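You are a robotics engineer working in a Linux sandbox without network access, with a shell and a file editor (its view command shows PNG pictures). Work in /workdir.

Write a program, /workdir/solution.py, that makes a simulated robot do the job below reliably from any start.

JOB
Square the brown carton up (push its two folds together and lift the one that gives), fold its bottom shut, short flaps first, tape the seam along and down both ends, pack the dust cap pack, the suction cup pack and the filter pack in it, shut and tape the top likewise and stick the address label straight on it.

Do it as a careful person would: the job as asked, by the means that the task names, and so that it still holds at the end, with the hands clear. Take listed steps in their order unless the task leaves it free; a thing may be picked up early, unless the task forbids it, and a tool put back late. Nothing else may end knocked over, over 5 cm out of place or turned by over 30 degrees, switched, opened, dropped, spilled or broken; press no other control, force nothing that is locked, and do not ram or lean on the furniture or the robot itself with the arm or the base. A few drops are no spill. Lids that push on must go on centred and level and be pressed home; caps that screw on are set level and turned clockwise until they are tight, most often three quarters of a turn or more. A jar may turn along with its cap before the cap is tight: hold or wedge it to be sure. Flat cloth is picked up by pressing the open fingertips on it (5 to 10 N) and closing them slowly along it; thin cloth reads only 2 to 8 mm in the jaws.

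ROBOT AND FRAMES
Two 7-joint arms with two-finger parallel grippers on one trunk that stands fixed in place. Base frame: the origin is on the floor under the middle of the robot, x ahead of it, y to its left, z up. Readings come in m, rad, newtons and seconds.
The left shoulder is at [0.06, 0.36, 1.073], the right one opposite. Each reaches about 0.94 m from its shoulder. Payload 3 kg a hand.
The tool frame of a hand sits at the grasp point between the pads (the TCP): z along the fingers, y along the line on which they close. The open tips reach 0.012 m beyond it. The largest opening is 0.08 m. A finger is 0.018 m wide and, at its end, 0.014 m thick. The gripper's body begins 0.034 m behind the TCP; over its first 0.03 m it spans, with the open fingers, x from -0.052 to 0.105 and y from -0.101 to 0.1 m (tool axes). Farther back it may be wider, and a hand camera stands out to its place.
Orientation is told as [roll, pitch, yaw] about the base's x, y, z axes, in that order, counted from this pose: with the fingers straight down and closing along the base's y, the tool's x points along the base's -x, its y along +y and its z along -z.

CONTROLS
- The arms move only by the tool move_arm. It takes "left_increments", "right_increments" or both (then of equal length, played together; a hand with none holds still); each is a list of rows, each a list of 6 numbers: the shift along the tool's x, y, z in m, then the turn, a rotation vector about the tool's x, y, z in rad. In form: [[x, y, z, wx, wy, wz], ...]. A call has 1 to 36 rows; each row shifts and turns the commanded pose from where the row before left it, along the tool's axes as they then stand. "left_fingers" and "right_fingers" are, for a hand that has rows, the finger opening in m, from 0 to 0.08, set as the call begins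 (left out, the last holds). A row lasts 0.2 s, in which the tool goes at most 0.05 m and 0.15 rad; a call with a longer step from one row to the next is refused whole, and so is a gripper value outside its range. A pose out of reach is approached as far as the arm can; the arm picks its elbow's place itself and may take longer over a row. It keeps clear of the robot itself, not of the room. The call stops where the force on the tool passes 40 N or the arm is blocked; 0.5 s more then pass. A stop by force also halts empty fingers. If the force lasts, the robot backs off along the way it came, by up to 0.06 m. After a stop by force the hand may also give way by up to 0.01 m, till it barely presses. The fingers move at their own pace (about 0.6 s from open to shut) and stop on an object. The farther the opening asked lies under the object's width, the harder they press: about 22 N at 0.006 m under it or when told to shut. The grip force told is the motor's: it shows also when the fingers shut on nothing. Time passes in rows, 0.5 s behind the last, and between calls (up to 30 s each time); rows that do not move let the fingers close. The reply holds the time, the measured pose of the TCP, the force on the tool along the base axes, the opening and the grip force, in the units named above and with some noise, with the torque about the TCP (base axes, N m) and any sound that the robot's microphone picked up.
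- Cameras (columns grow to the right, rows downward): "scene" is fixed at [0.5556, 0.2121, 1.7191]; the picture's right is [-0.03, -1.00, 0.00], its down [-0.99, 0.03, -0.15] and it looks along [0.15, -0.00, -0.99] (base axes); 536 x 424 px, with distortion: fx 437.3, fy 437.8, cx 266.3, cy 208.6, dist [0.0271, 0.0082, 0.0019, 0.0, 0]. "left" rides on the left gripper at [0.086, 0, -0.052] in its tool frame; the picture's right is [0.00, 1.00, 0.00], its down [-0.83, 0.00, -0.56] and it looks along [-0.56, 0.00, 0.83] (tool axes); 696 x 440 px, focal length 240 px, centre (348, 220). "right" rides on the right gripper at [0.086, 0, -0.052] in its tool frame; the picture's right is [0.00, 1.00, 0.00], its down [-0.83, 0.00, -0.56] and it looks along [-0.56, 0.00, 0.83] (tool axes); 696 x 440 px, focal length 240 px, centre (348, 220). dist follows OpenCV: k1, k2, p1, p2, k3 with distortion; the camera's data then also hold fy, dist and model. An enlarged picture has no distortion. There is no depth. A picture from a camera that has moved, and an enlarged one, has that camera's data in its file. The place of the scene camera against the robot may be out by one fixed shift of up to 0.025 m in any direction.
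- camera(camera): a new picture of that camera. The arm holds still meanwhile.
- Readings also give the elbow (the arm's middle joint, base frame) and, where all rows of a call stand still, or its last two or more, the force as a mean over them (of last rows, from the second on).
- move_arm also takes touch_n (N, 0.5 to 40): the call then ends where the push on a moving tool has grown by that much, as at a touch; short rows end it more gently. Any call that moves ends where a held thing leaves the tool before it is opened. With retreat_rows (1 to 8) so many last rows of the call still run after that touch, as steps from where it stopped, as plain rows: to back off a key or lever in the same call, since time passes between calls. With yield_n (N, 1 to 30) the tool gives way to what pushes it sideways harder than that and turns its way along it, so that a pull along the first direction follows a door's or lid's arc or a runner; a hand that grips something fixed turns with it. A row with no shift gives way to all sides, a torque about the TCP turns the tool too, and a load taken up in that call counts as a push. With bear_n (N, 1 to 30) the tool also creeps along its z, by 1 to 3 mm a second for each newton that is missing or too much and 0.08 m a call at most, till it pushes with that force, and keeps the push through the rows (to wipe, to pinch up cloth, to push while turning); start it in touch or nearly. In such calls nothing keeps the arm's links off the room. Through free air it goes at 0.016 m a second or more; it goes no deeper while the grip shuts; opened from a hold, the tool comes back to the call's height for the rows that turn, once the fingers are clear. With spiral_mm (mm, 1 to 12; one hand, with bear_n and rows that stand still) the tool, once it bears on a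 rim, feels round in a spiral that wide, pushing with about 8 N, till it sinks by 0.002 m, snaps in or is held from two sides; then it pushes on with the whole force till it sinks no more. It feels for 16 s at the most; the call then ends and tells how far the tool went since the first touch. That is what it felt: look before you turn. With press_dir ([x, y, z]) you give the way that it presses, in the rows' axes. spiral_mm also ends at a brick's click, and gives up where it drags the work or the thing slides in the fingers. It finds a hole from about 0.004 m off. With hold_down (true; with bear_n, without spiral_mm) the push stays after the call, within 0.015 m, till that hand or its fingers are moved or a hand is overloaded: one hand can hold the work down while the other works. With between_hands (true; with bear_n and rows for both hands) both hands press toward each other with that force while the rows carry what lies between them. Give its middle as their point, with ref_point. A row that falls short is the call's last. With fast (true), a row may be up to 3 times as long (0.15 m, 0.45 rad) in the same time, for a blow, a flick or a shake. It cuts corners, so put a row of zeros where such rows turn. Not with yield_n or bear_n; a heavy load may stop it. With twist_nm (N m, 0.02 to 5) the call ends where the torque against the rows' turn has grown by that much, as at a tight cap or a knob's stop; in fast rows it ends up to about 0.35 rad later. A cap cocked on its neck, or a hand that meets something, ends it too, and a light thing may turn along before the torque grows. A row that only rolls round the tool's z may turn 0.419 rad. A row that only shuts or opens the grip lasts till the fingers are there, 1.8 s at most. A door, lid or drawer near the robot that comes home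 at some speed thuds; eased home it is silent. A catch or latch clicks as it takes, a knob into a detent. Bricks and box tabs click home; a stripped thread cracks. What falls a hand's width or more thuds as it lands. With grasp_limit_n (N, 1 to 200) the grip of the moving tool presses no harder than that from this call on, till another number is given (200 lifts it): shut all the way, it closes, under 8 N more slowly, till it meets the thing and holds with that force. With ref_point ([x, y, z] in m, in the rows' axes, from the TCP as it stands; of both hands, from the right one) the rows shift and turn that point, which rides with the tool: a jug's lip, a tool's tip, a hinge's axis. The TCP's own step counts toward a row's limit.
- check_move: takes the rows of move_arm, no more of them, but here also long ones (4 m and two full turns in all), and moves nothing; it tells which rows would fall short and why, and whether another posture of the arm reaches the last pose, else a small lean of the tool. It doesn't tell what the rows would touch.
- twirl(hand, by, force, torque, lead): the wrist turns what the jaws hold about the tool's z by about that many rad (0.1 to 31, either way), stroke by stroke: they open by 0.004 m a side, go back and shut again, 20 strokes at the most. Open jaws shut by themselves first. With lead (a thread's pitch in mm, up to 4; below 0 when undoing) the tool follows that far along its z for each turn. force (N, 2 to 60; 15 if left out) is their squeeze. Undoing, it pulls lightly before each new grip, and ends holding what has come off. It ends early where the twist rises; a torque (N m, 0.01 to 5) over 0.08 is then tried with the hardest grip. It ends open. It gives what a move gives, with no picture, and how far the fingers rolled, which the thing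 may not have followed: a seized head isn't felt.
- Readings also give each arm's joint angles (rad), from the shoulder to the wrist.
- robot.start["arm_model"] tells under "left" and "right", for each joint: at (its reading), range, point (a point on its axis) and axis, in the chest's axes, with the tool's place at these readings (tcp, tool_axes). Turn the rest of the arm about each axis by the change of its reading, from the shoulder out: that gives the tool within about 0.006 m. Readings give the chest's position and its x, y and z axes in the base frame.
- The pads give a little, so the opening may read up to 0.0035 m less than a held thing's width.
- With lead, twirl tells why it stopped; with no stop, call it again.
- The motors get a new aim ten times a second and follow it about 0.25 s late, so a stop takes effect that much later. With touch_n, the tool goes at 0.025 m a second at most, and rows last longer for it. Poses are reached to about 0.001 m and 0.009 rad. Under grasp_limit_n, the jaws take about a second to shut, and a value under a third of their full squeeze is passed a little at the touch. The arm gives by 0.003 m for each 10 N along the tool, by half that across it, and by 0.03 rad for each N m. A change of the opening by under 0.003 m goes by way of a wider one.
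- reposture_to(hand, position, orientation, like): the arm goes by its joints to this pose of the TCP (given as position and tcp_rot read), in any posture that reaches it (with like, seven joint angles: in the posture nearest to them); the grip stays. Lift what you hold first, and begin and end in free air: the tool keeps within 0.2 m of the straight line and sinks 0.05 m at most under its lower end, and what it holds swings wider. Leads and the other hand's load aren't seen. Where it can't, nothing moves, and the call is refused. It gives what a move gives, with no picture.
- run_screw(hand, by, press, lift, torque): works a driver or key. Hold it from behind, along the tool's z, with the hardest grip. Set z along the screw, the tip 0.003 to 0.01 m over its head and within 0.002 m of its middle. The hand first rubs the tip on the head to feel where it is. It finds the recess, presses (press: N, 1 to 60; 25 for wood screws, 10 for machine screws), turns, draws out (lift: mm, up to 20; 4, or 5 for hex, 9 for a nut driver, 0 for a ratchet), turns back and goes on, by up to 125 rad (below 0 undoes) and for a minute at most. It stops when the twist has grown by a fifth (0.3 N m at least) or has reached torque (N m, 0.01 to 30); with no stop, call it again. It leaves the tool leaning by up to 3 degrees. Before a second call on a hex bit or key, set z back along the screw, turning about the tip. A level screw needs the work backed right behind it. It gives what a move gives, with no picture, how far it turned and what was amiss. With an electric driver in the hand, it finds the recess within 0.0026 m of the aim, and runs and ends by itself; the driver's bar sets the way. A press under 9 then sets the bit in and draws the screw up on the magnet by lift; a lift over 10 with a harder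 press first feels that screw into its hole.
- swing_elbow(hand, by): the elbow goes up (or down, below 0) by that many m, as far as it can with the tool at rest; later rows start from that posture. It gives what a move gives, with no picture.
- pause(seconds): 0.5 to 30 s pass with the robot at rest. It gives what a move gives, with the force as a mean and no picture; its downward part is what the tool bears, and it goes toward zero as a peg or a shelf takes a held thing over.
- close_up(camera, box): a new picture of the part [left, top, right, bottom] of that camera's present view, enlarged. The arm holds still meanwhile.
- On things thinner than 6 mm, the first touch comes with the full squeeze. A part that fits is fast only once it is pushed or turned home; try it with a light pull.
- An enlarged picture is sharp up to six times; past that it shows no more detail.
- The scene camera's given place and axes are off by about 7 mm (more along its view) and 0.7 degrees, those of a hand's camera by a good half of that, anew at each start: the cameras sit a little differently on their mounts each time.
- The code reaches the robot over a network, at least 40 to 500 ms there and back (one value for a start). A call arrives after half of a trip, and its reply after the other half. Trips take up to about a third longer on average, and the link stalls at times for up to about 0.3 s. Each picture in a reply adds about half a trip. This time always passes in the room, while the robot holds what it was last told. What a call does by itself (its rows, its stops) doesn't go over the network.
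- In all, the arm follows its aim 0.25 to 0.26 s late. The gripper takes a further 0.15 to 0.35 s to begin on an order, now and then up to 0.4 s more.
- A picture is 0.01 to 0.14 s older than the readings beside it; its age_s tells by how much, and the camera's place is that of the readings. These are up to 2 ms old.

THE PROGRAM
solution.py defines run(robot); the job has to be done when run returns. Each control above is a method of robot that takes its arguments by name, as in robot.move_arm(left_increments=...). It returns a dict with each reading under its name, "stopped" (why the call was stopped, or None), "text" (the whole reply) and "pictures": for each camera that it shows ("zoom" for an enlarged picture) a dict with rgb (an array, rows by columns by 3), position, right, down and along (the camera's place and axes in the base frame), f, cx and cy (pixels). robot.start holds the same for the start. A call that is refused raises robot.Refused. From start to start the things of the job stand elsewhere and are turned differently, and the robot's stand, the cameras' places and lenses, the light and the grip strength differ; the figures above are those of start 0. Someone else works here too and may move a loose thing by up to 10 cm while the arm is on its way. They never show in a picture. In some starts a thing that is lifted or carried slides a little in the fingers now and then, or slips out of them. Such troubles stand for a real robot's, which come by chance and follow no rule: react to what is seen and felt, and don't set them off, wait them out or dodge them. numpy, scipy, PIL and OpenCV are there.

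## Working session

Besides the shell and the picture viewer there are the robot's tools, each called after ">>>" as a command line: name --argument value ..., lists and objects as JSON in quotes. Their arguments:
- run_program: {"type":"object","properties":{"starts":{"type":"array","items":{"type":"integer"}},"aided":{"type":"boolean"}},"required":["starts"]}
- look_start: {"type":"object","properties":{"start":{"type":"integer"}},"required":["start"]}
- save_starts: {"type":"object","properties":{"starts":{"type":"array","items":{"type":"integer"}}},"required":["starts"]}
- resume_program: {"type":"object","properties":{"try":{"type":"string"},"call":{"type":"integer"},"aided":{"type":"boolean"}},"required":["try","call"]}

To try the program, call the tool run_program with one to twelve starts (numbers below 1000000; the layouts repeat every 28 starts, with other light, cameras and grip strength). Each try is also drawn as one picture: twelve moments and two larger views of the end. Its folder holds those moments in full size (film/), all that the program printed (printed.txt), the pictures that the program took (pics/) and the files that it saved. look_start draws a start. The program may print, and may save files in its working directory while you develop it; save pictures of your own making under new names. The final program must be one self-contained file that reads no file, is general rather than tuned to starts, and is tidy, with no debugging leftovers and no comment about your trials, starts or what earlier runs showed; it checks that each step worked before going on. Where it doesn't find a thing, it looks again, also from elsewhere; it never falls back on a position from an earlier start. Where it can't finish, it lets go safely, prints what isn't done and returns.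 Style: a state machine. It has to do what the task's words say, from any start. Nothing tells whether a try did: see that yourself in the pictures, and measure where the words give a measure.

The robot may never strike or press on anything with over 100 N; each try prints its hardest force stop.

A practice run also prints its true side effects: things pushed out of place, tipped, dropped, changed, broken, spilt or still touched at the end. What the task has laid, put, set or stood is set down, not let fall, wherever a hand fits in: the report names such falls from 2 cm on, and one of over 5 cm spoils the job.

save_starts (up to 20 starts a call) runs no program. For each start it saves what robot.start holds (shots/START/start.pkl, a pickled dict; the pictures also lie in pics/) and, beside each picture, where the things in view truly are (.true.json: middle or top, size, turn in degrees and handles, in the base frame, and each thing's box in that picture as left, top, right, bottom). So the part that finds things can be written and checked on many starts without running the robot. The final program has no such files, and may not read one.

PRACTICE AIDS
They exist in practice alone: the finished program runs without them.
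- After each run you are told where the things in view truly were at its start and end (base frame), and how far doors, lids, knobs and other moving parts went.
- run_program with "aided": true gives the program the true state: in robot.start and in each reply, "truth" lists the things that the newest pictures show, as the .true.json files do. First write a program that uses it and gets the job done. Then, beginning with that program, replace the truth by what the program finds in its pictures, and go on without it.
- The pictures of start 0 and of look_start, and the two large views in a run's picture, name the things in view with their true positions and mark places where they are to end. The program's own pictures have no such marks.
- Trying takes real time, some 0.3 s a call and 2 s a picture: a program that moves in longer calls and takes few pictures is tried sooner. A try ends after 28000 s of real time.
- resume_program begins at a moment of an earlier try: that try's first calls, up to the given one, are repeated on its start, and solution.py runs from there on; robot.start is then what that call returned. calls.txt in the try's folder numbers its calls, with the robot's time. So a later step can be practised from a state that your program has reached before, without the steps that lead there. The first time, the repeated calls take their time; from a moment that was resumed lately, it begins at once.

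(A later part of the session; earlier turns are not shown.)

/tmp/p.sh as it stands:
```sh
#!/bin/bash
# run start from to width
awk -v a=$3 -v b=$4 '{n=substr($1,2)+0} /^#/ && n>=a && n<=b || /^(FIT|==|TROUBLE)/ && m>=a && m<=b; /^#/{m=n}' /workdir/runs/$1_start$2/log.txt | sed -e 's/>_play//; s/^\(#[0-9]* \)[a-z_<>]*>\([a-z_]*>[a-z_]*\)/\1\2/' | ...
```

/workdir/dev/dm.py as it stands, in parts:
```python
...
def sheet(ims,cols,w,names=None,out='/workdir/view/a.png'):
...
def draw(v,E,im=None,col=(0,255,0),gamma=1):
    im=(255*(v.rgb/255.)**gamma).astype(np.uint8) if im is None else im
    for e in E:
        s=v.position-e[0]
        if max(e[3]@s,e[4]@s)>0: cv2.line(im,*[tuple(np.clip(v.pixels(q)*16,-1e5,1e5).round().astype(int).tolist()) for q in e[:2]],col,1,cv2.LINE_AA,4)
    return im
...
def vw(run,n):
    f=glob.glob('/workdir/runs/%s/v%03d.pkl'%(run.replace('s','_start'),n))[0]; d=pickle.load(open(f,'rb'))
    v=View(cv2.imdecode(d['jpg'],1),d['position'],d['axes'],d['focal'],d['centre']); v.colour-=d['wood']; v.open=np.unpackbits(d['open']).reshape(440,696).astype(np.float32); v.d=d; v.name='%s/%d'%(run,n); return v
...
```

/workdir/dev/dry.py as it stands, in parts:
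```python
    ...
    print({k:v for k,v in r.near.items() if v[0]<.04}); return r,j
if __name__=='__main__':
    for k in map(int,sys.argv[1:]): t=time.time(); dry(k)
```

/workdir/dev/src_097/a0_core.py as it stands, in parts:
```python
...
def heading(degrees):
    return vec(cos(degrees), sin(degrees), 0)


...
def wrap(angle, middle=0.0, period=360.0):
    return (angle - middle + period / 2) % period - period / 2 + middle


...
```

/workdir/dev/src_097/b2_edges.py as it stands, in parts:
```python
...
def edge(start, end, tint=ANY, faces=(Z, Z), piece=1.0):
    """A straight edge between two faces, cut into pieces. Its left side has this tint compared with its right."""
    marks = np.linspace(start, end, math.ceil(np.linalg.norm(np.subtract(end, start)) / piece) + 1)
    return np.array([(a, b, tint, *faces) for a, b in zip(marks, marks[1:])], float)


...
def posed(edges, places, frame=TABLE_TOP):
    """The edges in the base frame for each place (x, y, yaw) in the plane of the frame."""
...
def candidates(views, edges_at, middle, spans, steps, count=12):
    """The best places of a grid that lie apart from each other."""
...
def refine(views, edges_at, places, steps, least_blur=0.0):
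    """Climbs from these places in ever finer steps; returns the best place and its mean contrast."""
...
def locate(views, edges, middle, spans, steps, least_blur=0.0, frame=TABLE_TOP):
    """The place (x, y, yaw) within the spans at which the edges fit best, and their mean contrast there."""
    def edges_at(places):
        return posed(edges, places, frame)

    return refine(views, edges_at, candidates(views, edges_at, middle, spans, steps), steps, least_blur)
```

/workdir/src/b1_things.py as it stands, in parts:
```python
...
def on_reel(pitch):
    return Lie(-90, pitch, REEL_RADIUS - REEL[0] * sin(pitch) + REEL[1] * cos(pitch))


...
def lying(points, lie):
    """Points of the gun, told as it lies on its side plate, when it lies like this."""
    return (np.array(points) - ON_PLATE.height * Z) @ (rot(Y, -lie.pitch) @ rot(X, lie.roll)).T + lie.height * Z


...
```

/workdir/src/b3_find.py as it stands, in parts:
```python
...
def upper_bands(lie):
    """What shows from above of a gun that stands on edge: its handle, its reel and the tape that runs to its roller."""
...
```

>>> run_program --starts '[118,120,124,100]' --aided true

```text
start 118: the program ran to its end; ended at 404 s after 118 calls; force stops 0; side effects: none; picture: runs/098_start118/film.png
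truly, at the start (base frame, m): dust cap pack middle [0.804, -0.121, 0.76], turned 115.0 degrees; brown carton inside top [0.607, 0.323, 0.818], turned -89.0 degrees; suction cup pack middle [0.892, 0.176, 0.758], turned -130.0 degrees; filter pack middle [0.685, 0.005, 0.756], turned 23.0 degrees; address label middle [0.863, 0.021, 0.815], turned -84.0 degrees; brown carton left bottom flap middle [0.566, 0.358, 0.748], turned to 0.0 degrees (shut 90.0, open 0.0); brown carton front bottom flap middle [0.563, 0.322, 0.742], turned to 0.0 degrees (shut 90.0, open 0.0); brown carton left wall middle [0.649, 0.359, 0.748], turned to 2.0 degrees (shut 90.0, open 0.0); brown carton back bottom flap middle [0.565, 0.172, 0.751], turned to 0.0 degrees (shut 90.0, open 0.0); brown carton right bottom flap middle [0.57, 0.137, 0.744], turned to -0.0 degrees (shut 90.0, open 0.0); brown carton back wall middle [0.652, 0.174, 0.751], turned to 178.0 degrees (shut 90.0, open 0.0); brown carton left top flap middle [0.731, 0.36, 0.748], turned to 0.0 degrees (shut 90.0, open 0.0); brown carton front top flap middle [0.736, 0.325, 0.742], turned to 0.0 degrees (shut 90.0, open 0.0); brown carton right wall middle [0.652, 0.138, 0.744], turned to 2.0 degrees (shut 90.0, open 0.0); brown carton back top flap middle [0.738, 0.175, 0.751], turned to 0.0 degrees (shut 90.0, open 0.0)
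truly, at the end (base frame, m): brown carton middle [0.649, 0.324, 0.742], turned -89.0 degrees; dust cap pack middle [0.804, -0.121, 0.76], turned 115.0 degrees; brown carton inside top [0.607, 0.323, 0.818], turned -89.0 degrees; suction cup pack middle [0.892, 0.176, 0.758], turned -130.0 degrees; filter pack middle [0.685, 0.005, 0.756], turned 23.0 degrees; address label middle [0.863, 0.021, 0.815], turned -84.0 degrees; brown carton left bottom flap middle [0.566, 0.358, 0.748], turned to 0.0 degrees (shut 90.0, open 0.0); brown carton left wall middle [0.649, 0.359, 0.748], turned to 2.0 degrees (shut 90.0, open 0.0); brown carton front bottom flap middle [0.563, 0.322, 0.742], turned to 0.0 degrees (shut 90.0, open 0.0); brown carton left top flap middle [0.731, 0.36, 0.748], turned to 0.0 degrees (shut 90.0, open 0.0)
truly, parts that move: brown carton left bottom flap turns from 90 (shut) to 0 (open) degrees: 0 at the start, 0 to 0 on the way, 0 at the end; brown carton front bottom flap turns from 90 (shut) to 0 (open) degrees: 0 at the start, 0 to 0 on the way, 0 at the end; brown carton left wall turns from 90 (shut) to 0 (open) degrees: 2 at the start, 2 to 2 on the way, 2 at the end; brown carton back bottom flap turns from 90 (shut) to 0 (open) degrees: 0 at the start, 0 to 0 on the way, 0 at the end; brown carton right bottom flap turns from 90 (shut) to 0 (open) degrees: -0 at the start, -0 to -0 on the way, -0 at the end; brown carton back wall turns from 90 (shut) to 0 (open) degrees: 178 at the start, 178 to 178 on the way, 178 at the end; brown carton left top flap turns from 90 (shut) to 0 (open) degrees: 0 at the start, 0 to 0 on the way, 0 at the end; brown carton front top flap turns from 90 (shut) to 0 (open) degrees: 0 at the start, 0 to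 0 on the way, 0 at the end
; done; 0; calls; 13; 
PUT #33 stopped in row 24 (left hand): the held ; up65 #33-43 None>(0.97 0.87 49) y-137 t90; PUT #47 the fingers have missed the handle; up-115 #47-58 None>(0.97 0.87 49) y-137 t90; PUT #62 the fingers have missed the handle; roller0 #62-73 None>(0.97 0.87 49) y-137 t90; PUT #77 the fingers have missed the handle; reel0 #77-88 None>(0.97 0.87 49) y-137 t90; PUT #92 the fingers have missed the handle; nose0 #92-103 None>(0.97 0.87 49) y-137 t90; PUT #107 the fingers have missed the handle; over0.075 #107-118 None>(0.97 0.87 49) y-137 t90

start 120: the program ran to its end; ended at 982 s after 353 calls; force stops 0; side effects: none; picture: runs/098_start120/film.png
truly, at the start (base frame, m): dust cap pack middle [0.679, 0.056, 0.76], turned -109.0 degrees; brown carton inside top [0.675, 0.412, 0.818], turned -70.0 degrees; suction cup pack middle [0.779, 0.084, 0.758], turned 122.0 degrees; filter pack middle [0.683, -0.067, 0.756], turned 144.0 degrees; address label middle [0.912, 0.062, 0.815], turned -85.0 degrees; brown carton right bottom flap middle [0.7, 0.224, 0.744], turned to -0.0 degrees (shut 90.0, open 0.0); brown carton back bottom flap middle [0.685, 0.256, 0.751], turned to 0.0 degrees (shut 90.0, open 0.0); brown carton left bottom flap middle [0.625, 0.431, 0.748], turned to 0.0 degrees (shut 90.0, open 0.0); brown carton front bottom flap middle [0.634, 0.397, 0.742], turned to 0.0 degrees (shut 90.0, open 0.0); brown carton back wall middle [0.766, 0.285, 0.751], turned to 178.0 degrees (shut 90.0, open 0.0); label feeder middle [0.938, 0.064, 0.777], turned -85.0 degrees; brown carton left wall middle [0.703, 0.459, 0.748], turned to 2.0 degrees (shut 90.0, open 0.0)
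truly, at the end (base frame, m): brown carton middle [0.555, 0.276, 0.742], turned -32.0 degrees; dust cap pack middle [0.68, -0.003, 0.76], turned -102.0 degrees; brown carton inside top [0.533, 0.24, 0.818], turned -32.0 degrees; suction cup pack middle [0.778, 0.043, 0.758], turned 121.0 degrees; filter pack middle [0.682, -0.081, 0.756], turned 155.0 degrees; address label middle [0.913, 0.062, 0.815], turned -85.0 degrees; red tape gun middle [0.783, 0.664, 0.769], turned -5.0 degrees; brown carton left top flap middle [0.569, 0.365, 0.748], turned to 0.4 degrees (shut 90.0, open 0.0); brown carton front top flap middle [0.601, 0.35, 0.742], turned to -0.0 degrees (shut 90.0, open 0.0); brown carton back top flap middle [0.728, 0.271, 0.751], turned to 0.0 degrees (shut 90.0, open 0.0)
truly, parts that move: brown carton right bottom flap turns from 90 (shut) to 0 (open) degrees: -0 at the start, -0 to -0 on the way, -0 at the end; brown carton back bottom flap turns from 90 (shut) to 0 (open) degrees: 0 at the start, 0 to 0 on the way, 0 at the end; brown carton left bottom flap turns from 90 (shut) to 0 (open) degrees: 0 at the start, 0 to 0.1 on the way, 0.1 at the end; brown carton front bottom flap turns from 90 (shut) to 0 (open) degrees: 0 at the start, 0 to 0 on the way, 0 at the end; brown carton back wall turns from 90 (shut) to 0 (open) degrees: 178 at the start, 178 to 178 on the way, 178 at the end; brown carton left wall turns from 90 (shut) to 0 (open) degrees: 2 at the start, 2 to 2 on the way, 2 at the end; brown carton left top flap turns from 90 (shut) to 0 (open) degrees: 0 at the start, 0 to 0.4 on the way, 0.4 at the end; brown carton front top flap turns from 90 (shut) to 0 (open) degrees: 0 at the start, 0 to 0 on the way, -0 at the end
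; done; 0; calls; 13; 
up65 #46-97 (0.76 0.50 29) y64 t179>(0.78 0.66 29) y-4 t0; up-115 #132-189 (0.69 0.52 27) y-115 t176>(0.78 0.66 29) y-5 t0; roller0 #212-230 (0.75 0.60 29) y24 t0>(0.78 0.66 29) y-5 t0; reel0 #253-271 (0.76 0.48 29) y-20 t0>(0.78 0.66 29) y-4 t0; nose0 #294-312 (0.74 0.51 29) y-35 t0>(0.78 0.66 29) y-5 t0; over0.075 #335-353 (0.75 0.51 29) y-26 t0>(0.78 0.66 29) y-5 t0

start 124: the program ran to its end; ended at 1242 s after 442 calls; force stops 0; side effects: none; picture: runs/098_start124/film.png
truly, at the start (base frame, m): dust cap pack middle [0.766, -0.114, 0.76], turned -112.0 degrees; brown carton inside top [0.678, 0.38, 0.818], turned -90.0 degrees; suction cup pack middle [0.747, 0.069, 0.758], turned 101.0 degrees; filter pack middle [0.646, -0.03, 0.756], turned 41.0 degrees; address label middle [0.855, -0.005, 0.815], turned -90.0 degrees; brown carton front bottom flap middle [0.634, 0.38, 0.742], turned to 0.0 degrees (shut 90.0, open 0.0); brown carton left bottom flap middle [0.638, 0.415, 0.748], turned to 0.0 degrees (shut 90.0, open 0.0); brown carton right bottom flap middle [0.638, 0.195, 0.744], turned to -0.0 degrees (shut 90.0, open 0.0); brown carton back bottom flap middle [0.634, 0.23, 0.751], turned to 0.0 degrees (shut 90.0, open 0.0); brown carton right wall middle [0.72, 0.195, 0.744], turned to 2.0 degrees (shut 90.0, open 0.0); label feeder middle [0.881, -0.005, 0.777], turned -90.0 degrees; brown carton back wall middle [0.72, 0.23, 0.751], turned to 178.0 degrees (shut 90.0, open 0.0); brown carton left wall middle [0.72, 0.415, 0.748], turned to 2.0 degrees (shut 90.0, open 0.0); brown carton back top flap middle [0.806, 0.23, 0.751], turned to 0.0 degrees (shut 90.0, open 0.0); brown carton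 left top flap middle [0.802, 0.415, 0.748], turned to 0.0 degrees (shut 90.0, open 0.0); brown carton front top flap middle [0.806, 0.38, 0.742], turned to 0.0 degrees (shut 90.0, open 0.0)
truly, at the end (base frame, m): brown carton middle [0.713, 0.302, 0.742], turned -85.0 degrees; dust cap pack middle [0.766, -0.114, 0.76], turned -112.0 degrees; brown carton inside top [0.671, 0.299, 0.818], turned -85.0 degrees; suction cup pack middle [0.747, 0.001, 0.758], turned 95.0 degrees; filter pack middle [0.646, -0.03, 0.756], turned 41.0 degrees; address label middle [0.855, -0.005, 0.815], turned -90.0 degrees; red tape gun middle [0.734, 0.621, 0.769], turned -10.0 degrees; brown carton left wall middle [0.71, 0.337, 0.748], turned to 2.0 degrees (shut 90.0, open 0.0); brown carton left top flap middle [0.792, 0.345, 0.748], turned to 0.3 degrees (shut 90.0, open 0.0); brown carton left bottom flap middle [0.628, 0.33, 0.748], turned to 0.3 degrees (shut 90.0, open 0.0); brown carton front top flap middle [0.799, 0.31, 0.742], turned to -0.1 degrees (shut 90.0, open 0.0); brown carton front bottom flap middle [0.627, 0.295, 0.742], turned to 0.0 degrees (shut 90.0, open 0.0)
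truly, parts that move: brown carton front bottom flap turns from 90 (shut) to 0 (open) degrees: 0 at the start, 0 to 0 on the way, 0 at the end; brown carton left bottom flap turns from 90 (shut) to 0 (open) degrees: 0 at the start, 0 to 0.4 on the way, 0.3 at the end; brown carton right bottom flap turns from 90 (shut) to 0 (open) degrees: -0 at the start, -0 to -0 on the way, -0 at the end; brown carton back bottom flap turns from 90 (shut) to 0 (open) degrees: 0 at the start, 0 to 0 on the way, 0 at the end; brown carton right wall turns from 90 (shut) to 0 (open) degrees: 2 at the start, 2 to 2 on the way, 2 at the end; brown carton back wall turns from 90 (shut) to 0 (open) degrees: 178 at the start, 178 to 178 on the way, 178 at the end; brown carton left wall turns from 90 (shut) to 0 (open) degrees: 2 at the start, 2 to 2 on the way, 2 at the end; brown carton back top flap turns from 90 (shut) to 0 (open) degrees: 0 at the start, 0 to 0 on the way, 0 at the end
; done; 0; calls; 13; 
up65 #42-93 (0.71 0.54 29) y65 t179>(0.73 0.62 29) y-10 t0; PUT #125 stopped in row 31 (left hand): the held ; up-115 #125-176 (0.69 0.61 49) y-108 t90>(0.74 0.62 29) y-10 t0; roller0 #199-217 (0.72 0.63 29) y5 t0>(0.73 0.62 29) y-10 t0; reel0 #246-256 None>(0.74 0.66 86) y3 t90; nose0 #313-364 (0.71 0.81 29) y25 t180>(0.73 0.62 29) y-10 t0; over0.075 #406-442 (0.61 0.67 43) y14 t90>(0.73 0.62 29) y-10 t0

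start 100: the program ran to its end; ended at 1237 s after 421 calls; force stops 1, the hardest at 40 N; side effects: none; picture: runs/098_start100/film.png
truly, at the start (base frame, m): dust cap pack middle [0.708, -0.02, 0.76], turned -30.0 degrees; brown carton inside top [0.742, 0.341, 0.818], turned -128.0 degrees; suction cup pack middle [0.85, -0.109, 0.758], turned 35.0 degrees; filter pack middle [0.634, -0.13, 0.756], turned 29.0 degrees; address label middle [0.851, 0.021, 0.815], turned -89.0 degrees; brown carton back bottom flap middle [0.615, 0.249, 0.751], turned to 0.0 degrees (shut 90.0, open 0.0); brown carton right bottom flap middle [0.597, 0.219, 0.744], turned to -0.0 degrees (shut 90.0, open 0.0); brown carton front bottom flap middle [0.707, 0.368, 0.742], turned to 0.0 degrees (shut 90.0, open 0.0); brown carton left bottom flap middle [0.731, 0.394, 0.748], turned to 0.0 degrees (shut 90.0, open 0.0); brown carton back wall middle [0.684, 0.197, 0.751], turned to 178.0 degrees (shut 90.0, open 0.0); brown carton right wall middle [0.662, 0.169, 0.744], turned to 2.0 degrees (shut 90.0, open 0.0); brown carton left wall middle [0.797, 0.343, 0.748], turned to 2.0 degrees (shut 90.0, open 0.0); brown carton right top flap middle [0.728, 0.119, 0.744], turned to -0.0 degrees (shut 90.0, open 0.0); brown carton back top flap middle [0.752, 0.144, 0.751], turned to 0.0 degrees (shut 90.0, open 0.0)
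truly, at the end (base frame, m): dust cap pack middle [0.708, -0.02, 0.76], turned -30.0 degrees; brown carton inside top [0.742, 0.305, 0.819], turned -125.0 degrees; suction cup pack middle [0.85, -0.109, 0.758], turned 35.0 degrees; filter pack middle [0.634, -0.13, 0.756], turned 29.0 degrees; address label middle [0.851, 0.021, 0.815], turned -89.0 degrees; red tape gun middle [0.755, 0.663, 0.769], turned -26.0 degrees; brown carton left bottom flap middle [0.728, 0.356, 0.748], turned to 0.4 degrees (shut 90.0, open 0.0); brown carton front bottom flap middle [0.705, 0.33, 0.742], turned to -0.0 degrees (shut 90.0, open 0.0); brown carton left wall middle [0.796, 0.31, 0.748], turned to 2.0 degrees (shut 90.0, open 0.0)
truly, parts that move: brown carton back bottom flap turns from 90 (shut) to 0 (open) degrees: 0 at the start, 0 to 0 on the way, 0 at the end; brown carton right bottom flap turns from 90 (shut) to 0 (open) degrees: -0 at the start, -0 to -0 on the way, -0 at the end; brown carton front bottom flap turns from 90 (shut) to 0 (open) degrees: 0 at the start, 0 to 0 on the way, -0 at the end; brown carton left bottom flap turns from 90 (shut) to 0 (open) degrees: 0 at the start, 0 to 0.4 on the way, 0.4 at the end; brown carton back wall turns from 90 (shut) to 0 (open) degrees: 178 at the start, 178 to 178 on the way, 178 at the end; brown carton right wall turns from 90 (shut) to 0 (open) degrees: 2 at the start, 2 to 2 on the way, 2 at the end; brown carton left wall turns from 90 (shut) to 0 (open) degrees: 2 at the start, 2 to 2 on the way, 2 at the end; brown carton right top flap turns from 90 (shut) to 0 (open) degrees: -0 at the start, -0 to -0 on the way, -0 at the end
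; done; 0; calls; 13; 
PUT #36 stopped in row 2 (left hand): the held t; up65 #36-83 (0.72 0.56 27) y57 t176>(0.75 0.66 29) y-27 t0; up-115 #112-163 (0.64 0.56 27) y-116 t176>(0.76 0.66 29) y-26 t0; PUT #178 stopped in row 15 (left hand): the held ; roller0 #178-196 (0.69 0.63 29) y12 t0>(0.76 0.66 29) y-26 t0; reel0 #228-274 None>(0.74 0.68 86) y31 t90; PUT #320 stopped in row 3 (left hand): the force ; nose0 #320-331 None>(0.75 0.65 86) y7 t90; over0.075 #385-421 (0.61 0.67 42) y7 t90>(0.76 0.66 29) y-26 t0
```

```bash
cd /workdir; /tmp/p.sh 098 118 27 34 170; echo; /tmp/p.sh 098 124 120 126 170 ; echo; /tmp/p.sh 098 100 28 37 170; echo;  /tmp/p.sh 098 120 34 42 170; echo; /tmp/p.sh 098 124 232 256 150 | grep -v "travel\|take_posture\|camera$"; /tmp/p.sh 098 100 224 320 150 | grep -v "travel\|take_posture\|camera$\|ease" | head -70
```

```text
#27 track>look camera
FIT #27 gun_in  1 [0.674 0.553] 64.2 [0.56] cpu 0.5 guess [ 1.  3. -1.] roll 0 tilt 0 err [-0.4  2.4 -0.8]
#28 travel>come L(133 195 77) F(0.7 0.3 0.9) g80.0
#29 grip_gun_from_above>grip_gun L(133 194 -46) F(0.1 -0.3 0.9) g59.9
#30 grip_gun_from_above>grip_gun touch=8 L(135 193 -91) F(-1.3 0.4 0.4) g59.9
#31 grip_gun>grip L(135 194 -91) F(0.1 0.2 0.2) g22.1
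#32 turn_gun_over L(333 319 192) F(-0.5 0.2 -3.5) g22.1
#33 turn_gun_over L(335 321 212) F(-0.2 0.1 0.4) g19.2 STOP stopped in row 24 (left hand): the held thing left the tool; the comma
#34 let_go>ease L(154 362 237) F(0.2 0.7 -0.5) g19.2

#120 grip_gun_from_above>grip_gun touch=8 L(335 369 -90) F(-0.1 -0.2 0.6) g59.8
#121 grip_gun>grip L(335 369 -90) F(0.1 -0.0 0.0) g21.8
#122 turn_gun_over L(136 240 192) F(0.1 -0.4 -4.8) g21.8
#123 turn_gun_over L(139 239 211) F(0.3 -0.4 -3.4) g21.8
#124 turn_gun_over L(139 239 211) F(0.1 0.1 -4.0) g21.8
#125 turn_gun_over L(315 356 25) F(1.0 -0.1 1.1) g21.6 STOP stopped in row 31 (left hand): the held thing left the tool; the comma
#126 recover>let_go L(318 358 70) F(-0.5 0.1 1.0) g33.0

#28 travel>come L(127 192 76) F(-0.6 0.2 -0.1) g80.0
#29 grip_gun_from_above>grip_gun L(130 193 -44) F(1.1 -0.2 -0.1) g59.7
#30 grip_gun_from_above>grip_gun touch=8 L(128 194 -91) F(-0.7 -0.6 -0.8) g59.7
#31 grip_gun>grip L(128 194 -91) F(0.1 0.3 -0.1) g21.9
#32 turn_gun_over L(331 313 193) F(-0.0 -0.2 -4.2) g21.9
#33 turn_gun_over L(332 315 211) F(0.3 0.5 -3.9) g21.9
#34 turn_gun_over L(332 315 211) F(-0.1 -0.1 -4.2) g21.9
#35 turn_gun_over L(132 196 -45) F(-3.3 0.4 2.3) g23.1
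#36 turn_gun_over L(128 195 -64) F(-0.3 -1.2 0.7) g17.6 STOP stopped in row 2 (left hand): the held thing left the tool; the comman
#37 recover>let_go L(128 195 -19) F(-0.2 0.7 -0.6) g29.6

#34 grip_gun_from_above>grip_gun touch=8 L(134 191 -89) F(-0.3 0.1 0.3) g59.7
#35 grip_gun>grip L(134 190 -89) F(-0.2 0.6 -0.1) g22.2
#36 turn_gun_over L(333 317 191) F(-0.4 -0.5 -5.2) g22.1
#37 turn_gun_over L(332 320 212) F(0.1 0.5 -2.8) g22.1
#38 turn_gun_over L(332 320 212) F(-0.1 -0.2 -4.1) g22.1
#39 turn_gun_over L(136 196 -45) F(-0.6 0.0 0.1) g22.2
#40 turn_gun_over L(133 193 -66) F(-0.2 0.2 -1.7) g22.1
#41 turn_gun_over touch=6 L(133 192 -101) F(0.5 0.6 0.4) g22.1
#42 leave_gun>grip L(133 192 -100) F(-0.1 0.9 1.0) g60.0

#232  L(279 334 -31) F(-0.1 0.3 -5.6) g21.8
#233 leave_gun>grip L(279 334 -30) F(0.2 0.1 -1.0) g59.8
#234 leave_gun L(250 397 -10) F(0.2 -0.4 -1.4) g60.1
FIT #237 gun_in  1 [0.739 0.654] 12.0 [0.22] cpu 0.8 guess [10. 16. 12.] roll -90 tilt 90 err [-4.2 -0.9  9. ]
FIT #239 gun_in  1 [0.692 0.642] 40.7 [0.22] cpu 2.4 guess [-37.   5.  41.] roll -90 tilt 90 err [-50.6 -12.5  37.7]
FIT #241 gun_in  1 [0.577 0.388] 64.8 [0.12] cpu 2.6 guess [-152. -250.   65.] roll -90 tilt 90 err [-166.2 -267.2   61.8]
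FIT #243 gun_in  1 [0.734 0.66 ] -2.5 [0.22] cpu 2.4 guess [ 5. 22. -3.] roll -90 tilt 90 err [-9.1  4.9 -5.5]
FIT #246 gun_in  1 [0.74  0.655] 1.6 [0.4] cpu 0.8 guess [ 6. -4.  4.] roll -90 tilt 90 err [-3.   0.5 -1.4]
#247 let_go>ease L(150 369 236) F(0.7 0.2 -0.7) g80.1
#248 ease>reposture reposture_to
== #248 right_fallen_gun t=673 real=485
FIT #250 gun_in  1 [0.738 0.764] -123.3 [0.32] cpu 12.3 guess [  16.  189. -123.] roll -90 tilt 90 err [ -4.6 109.3  53.7]
FIT #252 gun_in  1 [0.922 0.397] -14.0 [0.23] cpu 13.4 guess [ 199. -179.  -14.] roll -90 tilt 90 err [ 178.9 -258.2  -17. ]
FIT #254 gun_in  1 [0.721 0.645] 127.7 [0.31] cpu 12.5 guess [ -2.  70. 128.] roll -90 tilt 90 err [-22.1  -9.8 -55.3]
TROUBLE #254 right_fallen_gun the tape gun is not to be seen
#255 let_go>ease L(151 367 236) F(0.6 0.6 0.5) g80.1
#256 ease>reposture reposture_to
FIT #225 gun_in  1 [0.736 0.673] 24.8 [0.43] cpu 0.7 guess [  8. -10.  18.] roll -90 tilt 90 err [-4.1 -3.2 -6.2]
FIT #228 gun_in  1 [0.736 0.673] 27.6 [0.38] cpu 0.8 guess [0. 0. 3.] roll -90 tilt 90 err [-4.1 -3.2 -3.4]
== #230 right_fallen_gun t=674 real=469
FIT #232 gun_in  1 [0.752 0.724] -124.8 [0.31] cpu 13.2 guess [  32.  151. -125.] roll -90 tilt 90 err [11.8 48.5 24.2]
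FIT #234 gun_in  1 [0.906 0.291] -26.1 [0.15] cpu 12.9 guess [ 186. -283.  -26.] roll -90 tilt 90 err [ 165.9 -385.3  -57.1]
FIT #236 gun_in  1 [0.74  0.584] 140.6 [0.38] cpu 12.4 guess [ 20.  10. 141.] roll -90 tilt 90 err [ -0.1 -92.3 -70.4]
FIT #239 gun_in  1 [0.76  0.694] 172.6 [0.14] cpu 0.9 guess [ 20. 110.  32.] roll 0 tilt 90 err [ 19.7  18.1 -38.4]
FIT #241 gun_in  1 [0.837 0.764] 159.5 [0.21] cpu 2.4 guess [ 97. 181.  19.] roll 0 tilt 90 err [ 96.6  88.3 -51.5]
FIT #243 gun_in  1 [0.929 0.414] 167.6 [0.14] cpu 2.6 guess [ 189. -170.   27.] roll -90 tilt 90 err [ 189.3 -261.8  -43.4]
FIT #245 gun_in  1 [0.742 0.583] 140.5 [0.37] cpu 2.4 guess [ 2. -1. -0.] roll -90 tilt 90 err [  2.3 -93.  -70.5]
FIT #248 gun_in  1 [0.687 0.654] 169.5 [0.14] cpu 0.8 guess [-55.  71.  29.] roll -90 tilt 90 err [-52.9 -22.3 -41.5]
FIT #250 gun_in  1 [0.833 0.759] 145.4 [0.22] cpu 2.4 guess [ 90. 176.   5.] roll 0 tilt 90 err [ 92.7  83.5 -65.6]
FIT #252 gun_in  1 [0.926 0.44 ] 138.6 [0.13] cpu 2.7 guess [ 183. -143.   -2.] roll -90 tilt 90 err [ 185.8 -236.2  -72.4]
FIT #254 gun_in  1 [0.74  0.584] 141.6 [0.38] cpu 2.4 guess [-2.  1.  1.] roll -90 tilt 90 err [  0.4 -92.  -69.4]
FIT #257 gun_in  1 [0.715 0.685] 99.1 [0.14] cpu 0.8 guess [-26. 101. -42.] roll -90 tilt 90 err [-25.1   8.8  68.1]
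FIT #259 gun_in  1 [0.836 0.763] 150.0 [0.22] cpu 2.4 guess [ 96. 179.   8.] roll 0 tilt 90 err [ 95.9  87.4 -61. ]
FIT #261 gun_in  1 [0.929 0.413] 168.5 [0.14] cpu 2.5 guess [ 189. -171.   27.] roll -90 tilt 90 err [ 189.2 -263.2  -42.5]
FIT #263 gun_in  1 [0.74  0.584] 140.9 [0.38] cpu 2.4 guess [-0. -0. -1.] roll -90 tilt 90 err [  0.  -92.1 -70.1]
FIT #266 gun_in  1 [0.759 0.694] 172.3 [0.13] cpu 0.9 guess [ 19. 110.  31.] roll 0 tilt 90 err [ 19.1  18.  -38.7]
FIT #268 gun_in  1 [0.836 0.76 ] 152.3 [0.21] cpu 2.3 guess [ 96. 176.  11.] roll 0 tilt 90 err [ 96.1  83.9 -58.7]
FIT #270 gun_in  1 [0.925 0.437] 139.8 [0.13] cpu 2.7 guess [ 185. -147.   -1.] roll -90 tilt 90 err [ 185.  -239.3  -71.2]
FIT #272 gun_in  1 [0.741 0.584] 140.6 [0.39] cpu 2.4 guess [ 1.  1. -0.] roll -90 tilt 90 err [  1.3 -91.5 -70.4]
TROUBLE #272 right_fallen_gun the tape gun is not to be seen clearly
#276 grip_gun_from_above>grip_gun L(291 355 127) F(0.4 1.0 -0.1) g60.0
#277 grip_gun_from_above>grip_gun touch=8 L(290 356 84) F(0.0 -0.4 0.1) g60.0
#278 grip_gun>grip L(289 356 84) F(-0.4 0.1 1.7) g33.8
#279 slide_gun_to>slide_gun L(162 365 -91) F(-5.6 1.4 22.0) g33.8
#280 slide_gun_to>slide_gun L(196 362 -91) F(-5.5 1.3 19.4) g33.8
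#281 slide_gun_to>slide_gun L(181 338 -80) F(-0.3 -0.1 0.7) g33.8
#282 leave_gun>grip L(181 337 -79) F(0.0 -0.2 -1.0) g59.9
#283 slide_gun>leave_gun L(157 299 -26) F(0.4 0.2 -0.7) g59.9
FIT #286 gun_in  1 [0.725 0.53 ] -28.9 [0.64] cpu 0.8 guess [  1.  10. -29.] roll 0 tilt 0 err [-0.6 -0.6 -0.9]
FIT #289 gun_in  1 [0.726 0.531] -28.3 [0.66] cpu 0.8 guess [0. 1. 1.] roll 0 tilt 0 err [-0.4  0.3 -0.3]
#291 grip_gun_from_above>grip_gun L(219 282 -46) F(0.4 -0.1 -0.7) g59.8
#292 grip_gun_from_above>grip_gun touch=8 L(218 283 -90) F(0.5 0.0 -0.5) g59.8
#293 grip_gun>grip L(218 283 -89) F(0.1 0.2 0.4) g21.8
#294 slide_gun_to>slide_gun L(216 279 -90) F(0.0 -0.7 3.3) g21.8
#295 leave_gun>grip L(216 279 -91) F(0.1 0.0 0.7) g59.9
#296 slide_gun>leave_gun L(216 280 -20) F(-0.7 0.6 -0.6) g59.9
FIT #299 gun_in  1 [0.726 0.558] -0.9 [0.67] cpu 0.7 guess [ 1. -2. -1.] roll 0 tilt 0 err [-0.4 -0.3 -0.9]
#301 grip_gun_from_above>grip_gun L(238 264 -44) F(-0.1 0.9 0.6) g59.7
#302 grip_gun_from_above>grip_gun touch=8 L(235 263 -91) F(0.1 0.0 -0.6) g59.7
#303 grip_gun>grip L(235 263 -90) F(0.2 0.7 0.5) g21.8
#304  L(279 332 -29) F(0.4 1.5 -3.4) g21.8
#305 leave_gun>grip L(279 332 -30) F(-0.1 0.0 -1.5) g60.2
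#306 leave_gun L(250 393 -5) F(0.3 -0.2 -0.6) g59.9
FIT #309 gun_in  1 [0.71  0.645] 4.2 [0.24] cpu 0.9 guess [-17.   7.   5.] roll -90 tilt 90 err [-33.3  -6.3  -1.8]
FIT #311 gun_in  1 [0.694 0.635] 39.0 [0.21] cpu 2.5 guess [-32.  -3.  40.] roll -90 tilt 90 err [-48.5 -15.9  33. ]
FIT #313 gun_in  1 [0.897 0.414] 3.1 [0.17] cpu 2.5 guess [ 171. -224.    4.] roll -90 tilt 90 err [ 154.4 -237.1   -2.9]
FIT #315 gun_in  1 [0.707 0.643] 8.5 [0.21] cpu 2.6 guess [-20.   6.   9.] roll -90 tilt 90 err [-35.8  -7.6   2.5]
FIT #318 gun_in  1 [0.738 0.651] 7.6 [0.39] cpu 0.8 guess [31.  8. -1.] roll -90 tilt 90 err [-4.6 -0.   1.6]
#320 grip_gun_from_above>grip_gun L(226 382 51) F(0.1 0.3 -0.3) g59.8 STOP stopped in row 3 (left hand): the force on the tool passed its limit a
```

```bash
cd /tmp; cat > /tmp/v1.py <<'E'
import sys; sys.path.insert(0,'/workdir/dev')
from dm import *
L=[vw('098s124',n) for n in (237,246,250,254)]+[vw('098s100',n) for n in (225,236)]
ims=[]
for v in L:
    t=v.d['truth']['red tape gun']; print(v.name,t)
    ims.append(draw(v,posed(upper_bands(on_reel(-47)),np.array([[*t['centre'][:2],t['yaw']]]))[0]))
sheet(ims,2,696,[v.name for v in L])
E
python3 /tmp/v1.py; sed -n 30,35p /workdir/runs/098_start118/calls.txt | cut -c1-300; ls /workdir/runs/098_start118/film
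```

```text
098s124/237 {'name': 'red tape gun', 'centre': [0.743, 0.655, 0.827], 'size': [0.307, 0.125, 0.058], 'yaw': 3.0, 'tilt': 90, 'foot_top_z': [0.671, 0.983], 'handles': [[0.694, 0.652, 0.908]]}
098s124/246 {'name': 'red tape gun', 'centre': [0.743, 0.655, 0.827], 'size': [0.307, 0.125, 0.058], 'yaw': 3.0, 'tilt': 90, 'foot_top_z': [0.671, 0.983], 'handles': [[0.694, 0.652, 0.908]]}
098s124/250 {'name': 'red tape gun', 'centre': [0.743, 0.655, 0.827], 'size': [0.307, 0.125, 0.058], 'yaw': 3.0, 'tilt': 90, 'foot_top_z': [0.671, 0.983], 'handles': [[0.694, 0.652, 0.908]]}
098s124/254 {'name': 'red tape gun', 'centre': [0.743, 0.655, 0.827], 'size': [0.307, 0.125, 0.058], 'yaw': 3.0, 'tilt': 90, 'foot_top_z': [0.671, 0.983], 'handles': [[0.694, 0.652, 0.908]]}
098s100/225 {'name': 'red tape gun', 'centre': [0.74, 0.676, 0.827], 'size': [0.307, 0.125, 0.058], 'yaw': 31.0, 'tilt': 90, 'foot_top_z': [0.671, 0.983], 'handles': [[0.698, 0.651, 0.908]]}
098s100/236 {'name': 'red tape gun', 'centre': [0.74, 0.676, 0.827], 'size': [0.307, 0.125, 0.058], 'yaw': 31.0, 'tilt': 90, 'foot_top_z': [0.671, 0.983], 'handles': [[0.698, 0.651, 0.908]]}
30 66.1 s move_arm
31 68.7 s move_arm
32 75.7 s move_arm
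33 81.1 s move_arm
34 83.1 s move_arm
35 86.8 s reposture_to
00_0s.png
01_23s.png
02_51s.png
03_76s.png
04_100s.png
05_128s.png
06_166s.png
07_197s.png
08_232s.png
09_287s.png
10_350s.png
11_404s.png
```

View /workdir/view/a.png

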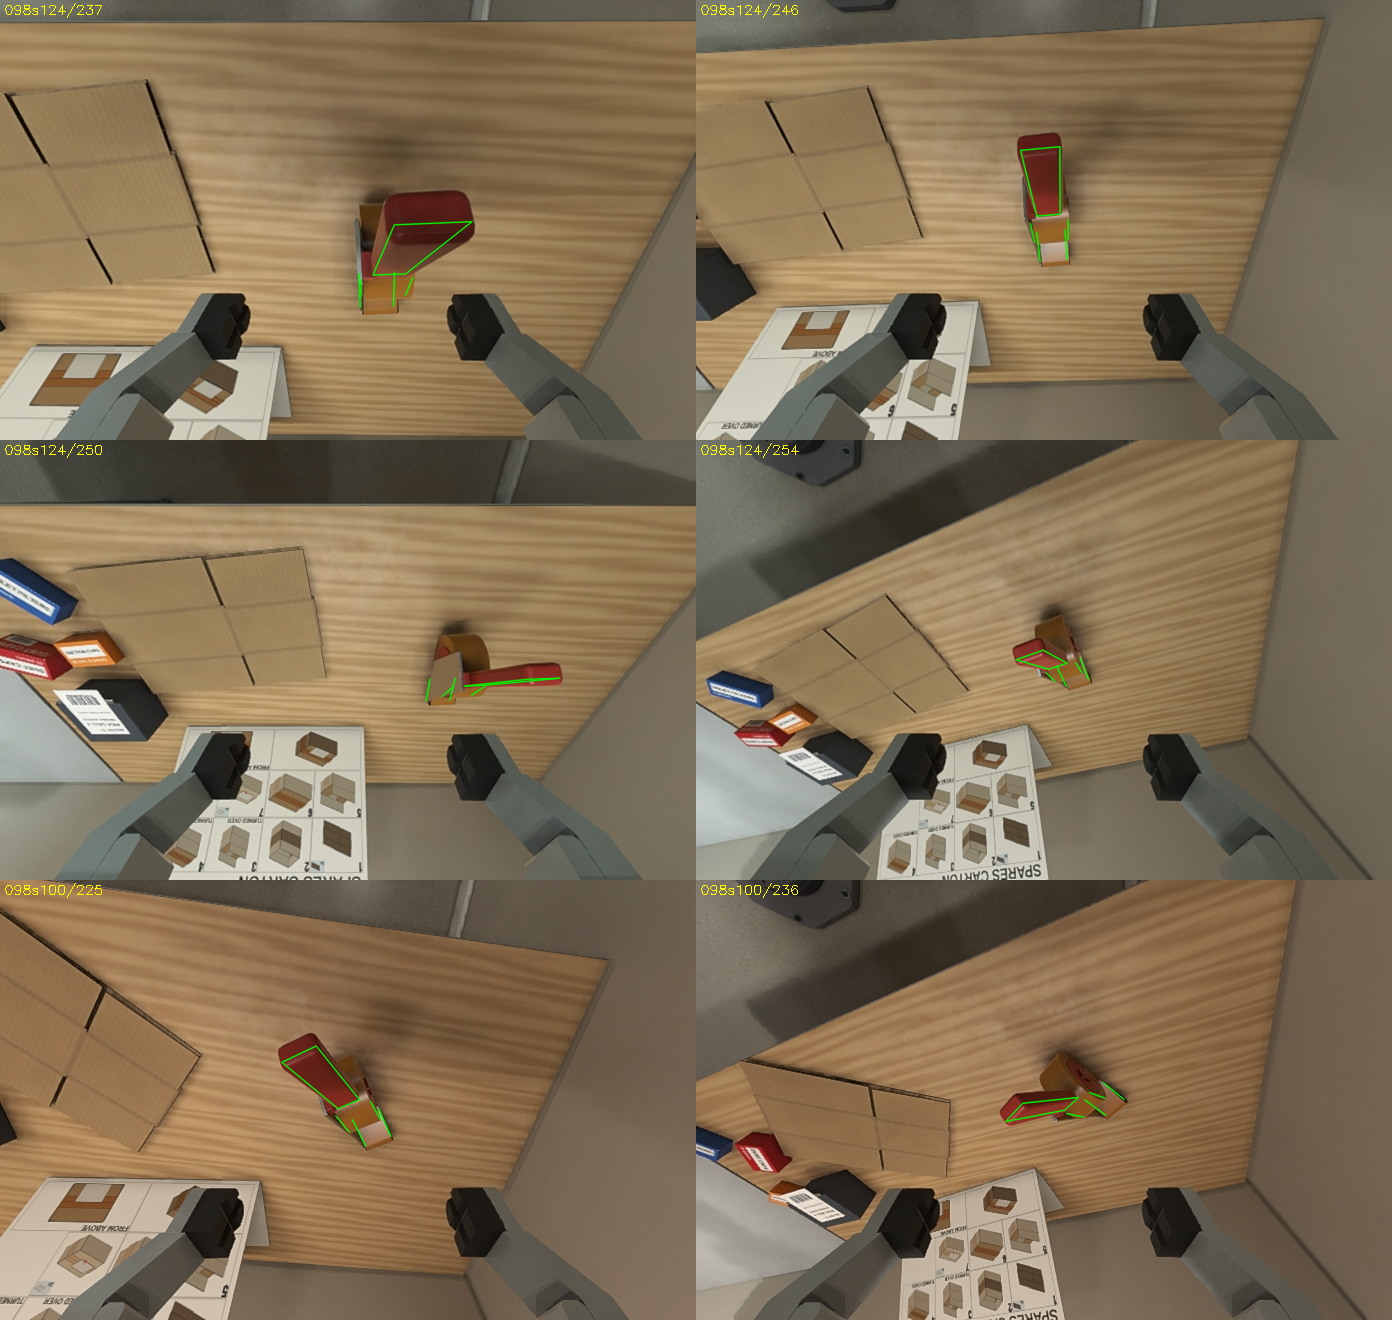

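```bash
cd /tmp; cat > /tmp/f2.py <<'E'
import sys; sys.path.insert(0,'/workdir/dev')
from dm import *
def box_rings(lie):
    c=vec(-0.087,-0.019,0.029); h=vec(0.0655,0.0095,0.0155); out=[]
    return out
def model(lie):
    A=lying([(-0.1525,-0.019,0.029),(-0.03,-0.019,0.029)],lie)
    H=np.vstack([edge(A[0],A[1],REDDER,piece=0.035),edge(A[1],A[0],REDDER,piece=0.035)])
    return H,upper_bands(lie)[-4:]
def fit(v,lie,mid,spans):
    H,Rr=model(lie); E=np.vstack([H,H[:1],H[4:5],Rr]); n=len(H)
    def edges_at(places):
        e=posed(E,places)
        run=e[:,:n+2,1]-e[:,:n+2,0]; s=np.cross(run,v.position-e[:,:n+2,0]); s*=0.0165/np.linalg.norm(s,axis=-1,keepdims=True)
        e[:,:n,:2]+=s[:,:n,None]
        for k in (n,n+1):
            back=np.cross(s[:,k],v.position-e[:,k,0]); back/=np.linalg.norm(back,axis=-1,keepdims=True)
            c=e[:,k,0]+0.006*back; e[:,k,0]=c-0.7*s[:,k]; e[:,k,1]=c+0.7*s[:,k]
        return e
    return edges_at
def joint(views,lie,mid,spans):
    fs=[fit(v,lie,mid,spans) for v in views]
    global rate
    import dv
    old=dv.rate
    dv.rate=lambda vs,_,places,blur: np.mean([old([v],f,places,blur) for v,f in zip(views,fs)],axis=0)
    try: return dv.refine(views,None,dv.candidates(views,None,mid,spans,(.01,.01,6)),(.01,.01,6))
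    finally: dv.rate=old
if __name__=='__main__':
  for r,ns in (('098s124',(250,254)),('098s100',(232,236)),('098s124',(246,)),('098s124',(237,)),('098s100',(225,)),('097s124',(509,)),('097s124',(514,)),('097s120',(474,478)),('097s120',(481,)),('097s118',(530,))):
    V=[vw(r,n) for n in ns]; t=V[0].d['truth']['red tape gun']; mid=(*t['centre'][:2],t['yaw']); sp=(.1,.1,180) if len(ns)>1 else NEAR
    o=[]
    for lie in LIES+(on_reel(-47),):
        p,c=locate(V,GUN_EDGES.get(lie,upper_bands(lie)),mid,sp,(.01,.01,6)); o.append('%d/%d %.2f(%d %d)'%(lie.roll,lie.pitch,c,np.linalg.norm(p[:2]-mid[:2])*1000,wrap(p[2]-mid[2])))
    print(r,ns,*o); o=[]
    for lie in (ON_ROLLER,ON_REEL,on_reel(-47)):
        p,c=joint(V,lie,mid,sp); o.append('%d/%d %.2f(%d %d)'%(lie.roll,lie.pitch,c,np.linalg.norm(p[:2]-mid[:2])*1000,wrap(p[2]-mid[2])))
    print('    capsule',*o)
E
python3 /tmp/f2.py
```

```text
Traceback (most recent call last):
  File "/tmp/f2.py", line 34, in <module>
    p,c=locate(V,GUN_EDGES.get(lie,upper_bands(lie)),mid,sp,(.01,.01,6)); o.append('%d/%d %.2f(%d %d)'%(lie.roll,lie.pitch,c,np.linalg.norm(p[:2]-mid[:2])*1000,wrap(p[2]-mid[2])))
                                   ~~~~~~~~~~~^^^^^
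  File "/workdir/src/b3_find.py", line 23, in upper_bands
    return np.vstack([ring(band((-0.1525, 0.007 * up - 0.019), (-0.0215, 0.007 * up - 0.019), -0.029 * up), REDDER, piece=0.045),
                      ~~~~^^^^^^^^^^^^^^^^^^^^^^^^^^^^^^^^^^^^^^^^^^^^^^^^^^^^^^^^^^^^^^^^^^^^^^^^^^^^^^^^^^^^^^^^^^^^^^^^^^^^^^
  File "/workdir/src/b2_edges.py", line 77, in ring
    return np.vstack([edge(a, b, tint, **options) for a, b in zip(points, np.roll(points, -1, axis=0))])
           ~~~~~~~~~^^^^^^^^^^^^^^^^^^^^^^^^^^^^^^^^^^^^^^^^^^^^^^^^^^^^^^^^^^^^^^^^^^^^^^^^^^^^^^^^^^^^
ValueError: all the input arrays must have same number of dimensions, but the array at index 0 has 3 dimension(s) and the array at index 1 has 2 dimension(s)
```

```bash
cd /tmp; sed -i 's/GUN_EDGES.get(lie,upper_bands(lie))/(GUN_EDGES[lie] if lie in GUN_EDGES else upper_bands(lie))/' f2.py; python3 /tmp/f2.py
```

```text
098s124 (250, 254) 0/0 0.15(23 -119) 180/1 0.15(24 -109) 90/6 0.18(53 -105) -90/21 0.18(108 -126) -90/42 0.19(24 122) -90/-54 0.17(43 37) -90/-47 0.23(7 1)
    capsule 90/6 0.22(63 -97) -90/21 0.21(65 -93) -90/-47 0.27(6 -1)
098s100 (232, 236) 0/0 0.16(73 0) 180/1 0.14(33 -143) 90/6 0.14(14 176) -90/21 0.15(137 4) -90/42 0.20(92 109) -90/-54 0.13(16 -41) -90/-47 0.14(35 -66)
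    capsule 90/6 0.18(95 -121) -90/21 0.19(78 -120) -90/-47 0.38(5 5)
098s124 (246,) 0/0 0.18(62 1) 180/1 0.17(102 -31) 90/6 0.27(60 13) -90/21 0.23(59 17) -90/42 0.28(43 15) -90/-54 0.40(4 -1) -90/-47 0.38(9 0)
    capsule 90/6 0.28(65 13) -90/21 0.25(61 17) -90/-47 0.47(2 0)
098s124 (237,) 0/0 0.16(73 2) 180/1 0.13(105 -24) 90/6 0.16(94 -27) -90/21 0.17(99 -32) -90/42 0.20(91 -35) -90/-54 0.20(32 5) -90/-47 0.25(6 8)
    capsule 90/6 0.18(95 -32) -90/21 0.16(88 -36) -90/-47 0.33(4 0)
098s100 (225,) 0/0 0.18(43 -24) 180/1 0.17(111 -19) 90/6 0.28(54 26) -90/21 0.28(47 30) -90/42 0.27(26 42) -90/-54 0.43(5 -6) -90/-47 0.39(3 -1)
    capsule 90/6 0.29(57 26) -90/21 0.30(50 29) -90/-47 0.50(4 -1)
097s124 (509,) 0/0 0.18(59 9) 180/1 0.18(114 0) 90/6 0.26(27 2) -90/21 0.26(34 2) -90/42 0.28(39 3) -90/-54 0.43(3 -1) -90/-47 0.33(2 0)
    capsule 90/6 0.25(2 4) -90/21 0.27(34 3) -90/-47 0.54(5 0)
097s124 (514,) 0/0 0.24(127 1) 180/1 0.21(114 -5) 90/6 0.29(14 -3) -90/21 0.30(41 8) -90/42 0.29(8 9) -90/-54 0.48(7 0) -90/-47 0.41(2 0)
    capsule 90/6 0.30(13 -3) -90/21 0.31(23 -5) -90/-47 0.64(4 0)
097s120 (474, 478) 0/0 0.23(17 -9) 180/1 0.18(78 -48) 90/6 0.28(4 -4) -90/21 0.28(1 -5) -90/42 0.31(13 2) -90/-54 0.15(73 -79) -90/-47 0.17(58 -31)
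    capsule 90/6 0.31(4 -4) -90/21 0.27(17 -3) -90/-47 0.22(69 -73)
097s120 (481,) 0/0 0.19(23 0) 180/1 0.19(66 -15) 90/6 0.51(2 0) -90/21 0.57(3 0) -90/42 0.47(10 0) -90/-54 0.40(57 1) -90/-47 0.37(54 1)
    capsule 90/6 0.57(0 0) -90/21 0.57(1 0) -90/-47 0.34(49 2)
097s118 (530,) 0/0 0.19(33 2) 180/1 0.25(49 -14) 90/6 0.49(9 0) -90/21 0.57(2 0) -90/42 0.36(10 -1) -90/-54 0.32(10 11) -90/-47 0.31(7 6)
    capsule 90/6 0.55(10 0) -90/21 0.62(4 0) -90/-47 0.27(4 8)
```

```bash
cd /tmp; cat > /tmp/f3.py <<'E'
import sys; sys.path.insert(0,'/workdir/dev')
from dm import *
def model(lie,mode):
    A=lying([(-0.1525,-0.019,0.029),(-0.03,-0.019,0.029)],lie)
    H=np.vstack([edge(A[0],A[1],REDDER,piece=0.032),edge(A[1],A[0],REDDER,piece=0.032)])
    up=np.sign(lie.roll); R=[upper_bands(lie)[-4:]]
    L=lambda a,b,t=ANY,**k: edge(*lying([a,b],lie),t,**k)
    if mode>=1:
        a,b=((-0.04,-0.034),(0.14,-0.052)) if up<0 else ((0.066,0.023),(-0.04,0.021))
        R+=[L((*a,-0.001),(*b,-0.001),-YELLOWER,piece=.1)]
    if mode>=2:
        for z in (0.005,0.055):
            for ang in (40,90,140): R.append(L(*[vec(*REEL,z)+0.051*heading(ang+d) for d in (-12,12)]))
    return H,np.vstack(R)
def fit(v,lie,mid,spans,mode):
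    H,Rr=model(lie,mode); E=np.vstack([H,Rr]); n=len(H)
    def edges_at(places):
        e=posed(E,places)
        s=np.cross(e[:,:n,1]-e[:,:n,0],v.position-e[:,:n,0]); s*=0.0165/np.linalg.norm(s,axis=-1,keepdims=True)
        e[:,:n,:2]+=s[:,:n,None]
        return e
    return refine([v],edges_at,candidates([v],edges_at,mid,spans,(.01,.01,6)),(.01,.01,6))
if __name__=='__main__':
  for r,ns in (('098s124',(250,254,246,237)),('098s100',(232,236,225,239,257)),('097s124',(509,514,532)),('097s120',(474,478,481)),('097s118',(530,))):
   for n in ns:
    v=vw(r,n); t=v.d['truth']['red tape gun']; mid=(*t['centre'][:2],t['yaw']); sp=(.08,.08,180)
    o=[]
    for mode in (0,1,2):
      for lie in (ON_ROLLER,ON_REEL,on_reel(-47)):
        p,c=fit(v,lie,mid,sp,mode); o.append('%.2f%s'%(c,'*' if np.linalg.norm(p[:2]-mid[:2])<.015 and abs(wrap(p[2]-mid[2]))<10 else ' '))
      o.append('|')
    print(r,n,*o)
E
python3 /tmp/f3.py
```

```text
098s124 250 0.44  0.44  0.35* | 0.34  0.38  0.42  | 0.32  0.37  0.38  |
098s124 254 0.21  0.22  0.43* | 0.23  0.20  0.38* | 0.22  0.20  0.40* |
098s124 246 0.22  0.23  0.49* | 0.20  0.21  0.43* | 0.30  0.25* 0.42* |
098s124 237 0.22  0.23  0.36* | 0.22  0.17  0.31  | 0.25  0.18  0.36* |
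098s100 232 0.27  0.34  0.44* | 0.25  0.31  0.41* | 0.30  0.29  0.40* |
098s100 236 0.29  0.33  0.53* | 0.27  0.29  0.47* | 0.29  0.29  0.42* |
098s100 225 0.26  0.27  0.52* | 0.20  0.25  0.46* | 0.24  0.24  0.41* |
098s100 239 0.21  0.22  0.24* | 0.14  0.20  0.24* | 0.18  0.18  0.22* |
098s100 257 0.20  0.21  0.22* | 0.15  0.19  0.22* | 0.18  0.17  0.21* |
097s124 509 0.30* 0.30* 0.53* | 0.22  0.26  0.46* | 0.29* 0.28* 0.42* |
097s124 514 0.33* 0.36* 0.64* | 0.29* 0.34* 0.58* | 0.34* 0.33  0.49* |
097s124 532 0.34  0.36  0.62* | 0.32  0.34  0.57* | 0.34  0.34  0.51* |
097s120 474 0.46* 0.57* 0.42  | 0.39* 0.54* 0.34  | 0.38* 0.45* 0.27  |
097s120 478 0.46  0.47  0.39  | 0.44  0.42  0.36  | 0.38  0.44  0.31  |
097s120 481 0.61* 0.61* 0.35  | 0.50* 0.58* 0.32  | 0.53* 0.47* 0.35  |
097s118 530 0.59  0.63* 0.29  | 0.48  0.59* 0.24  | 0.50* 0.48* 0.28  |
```

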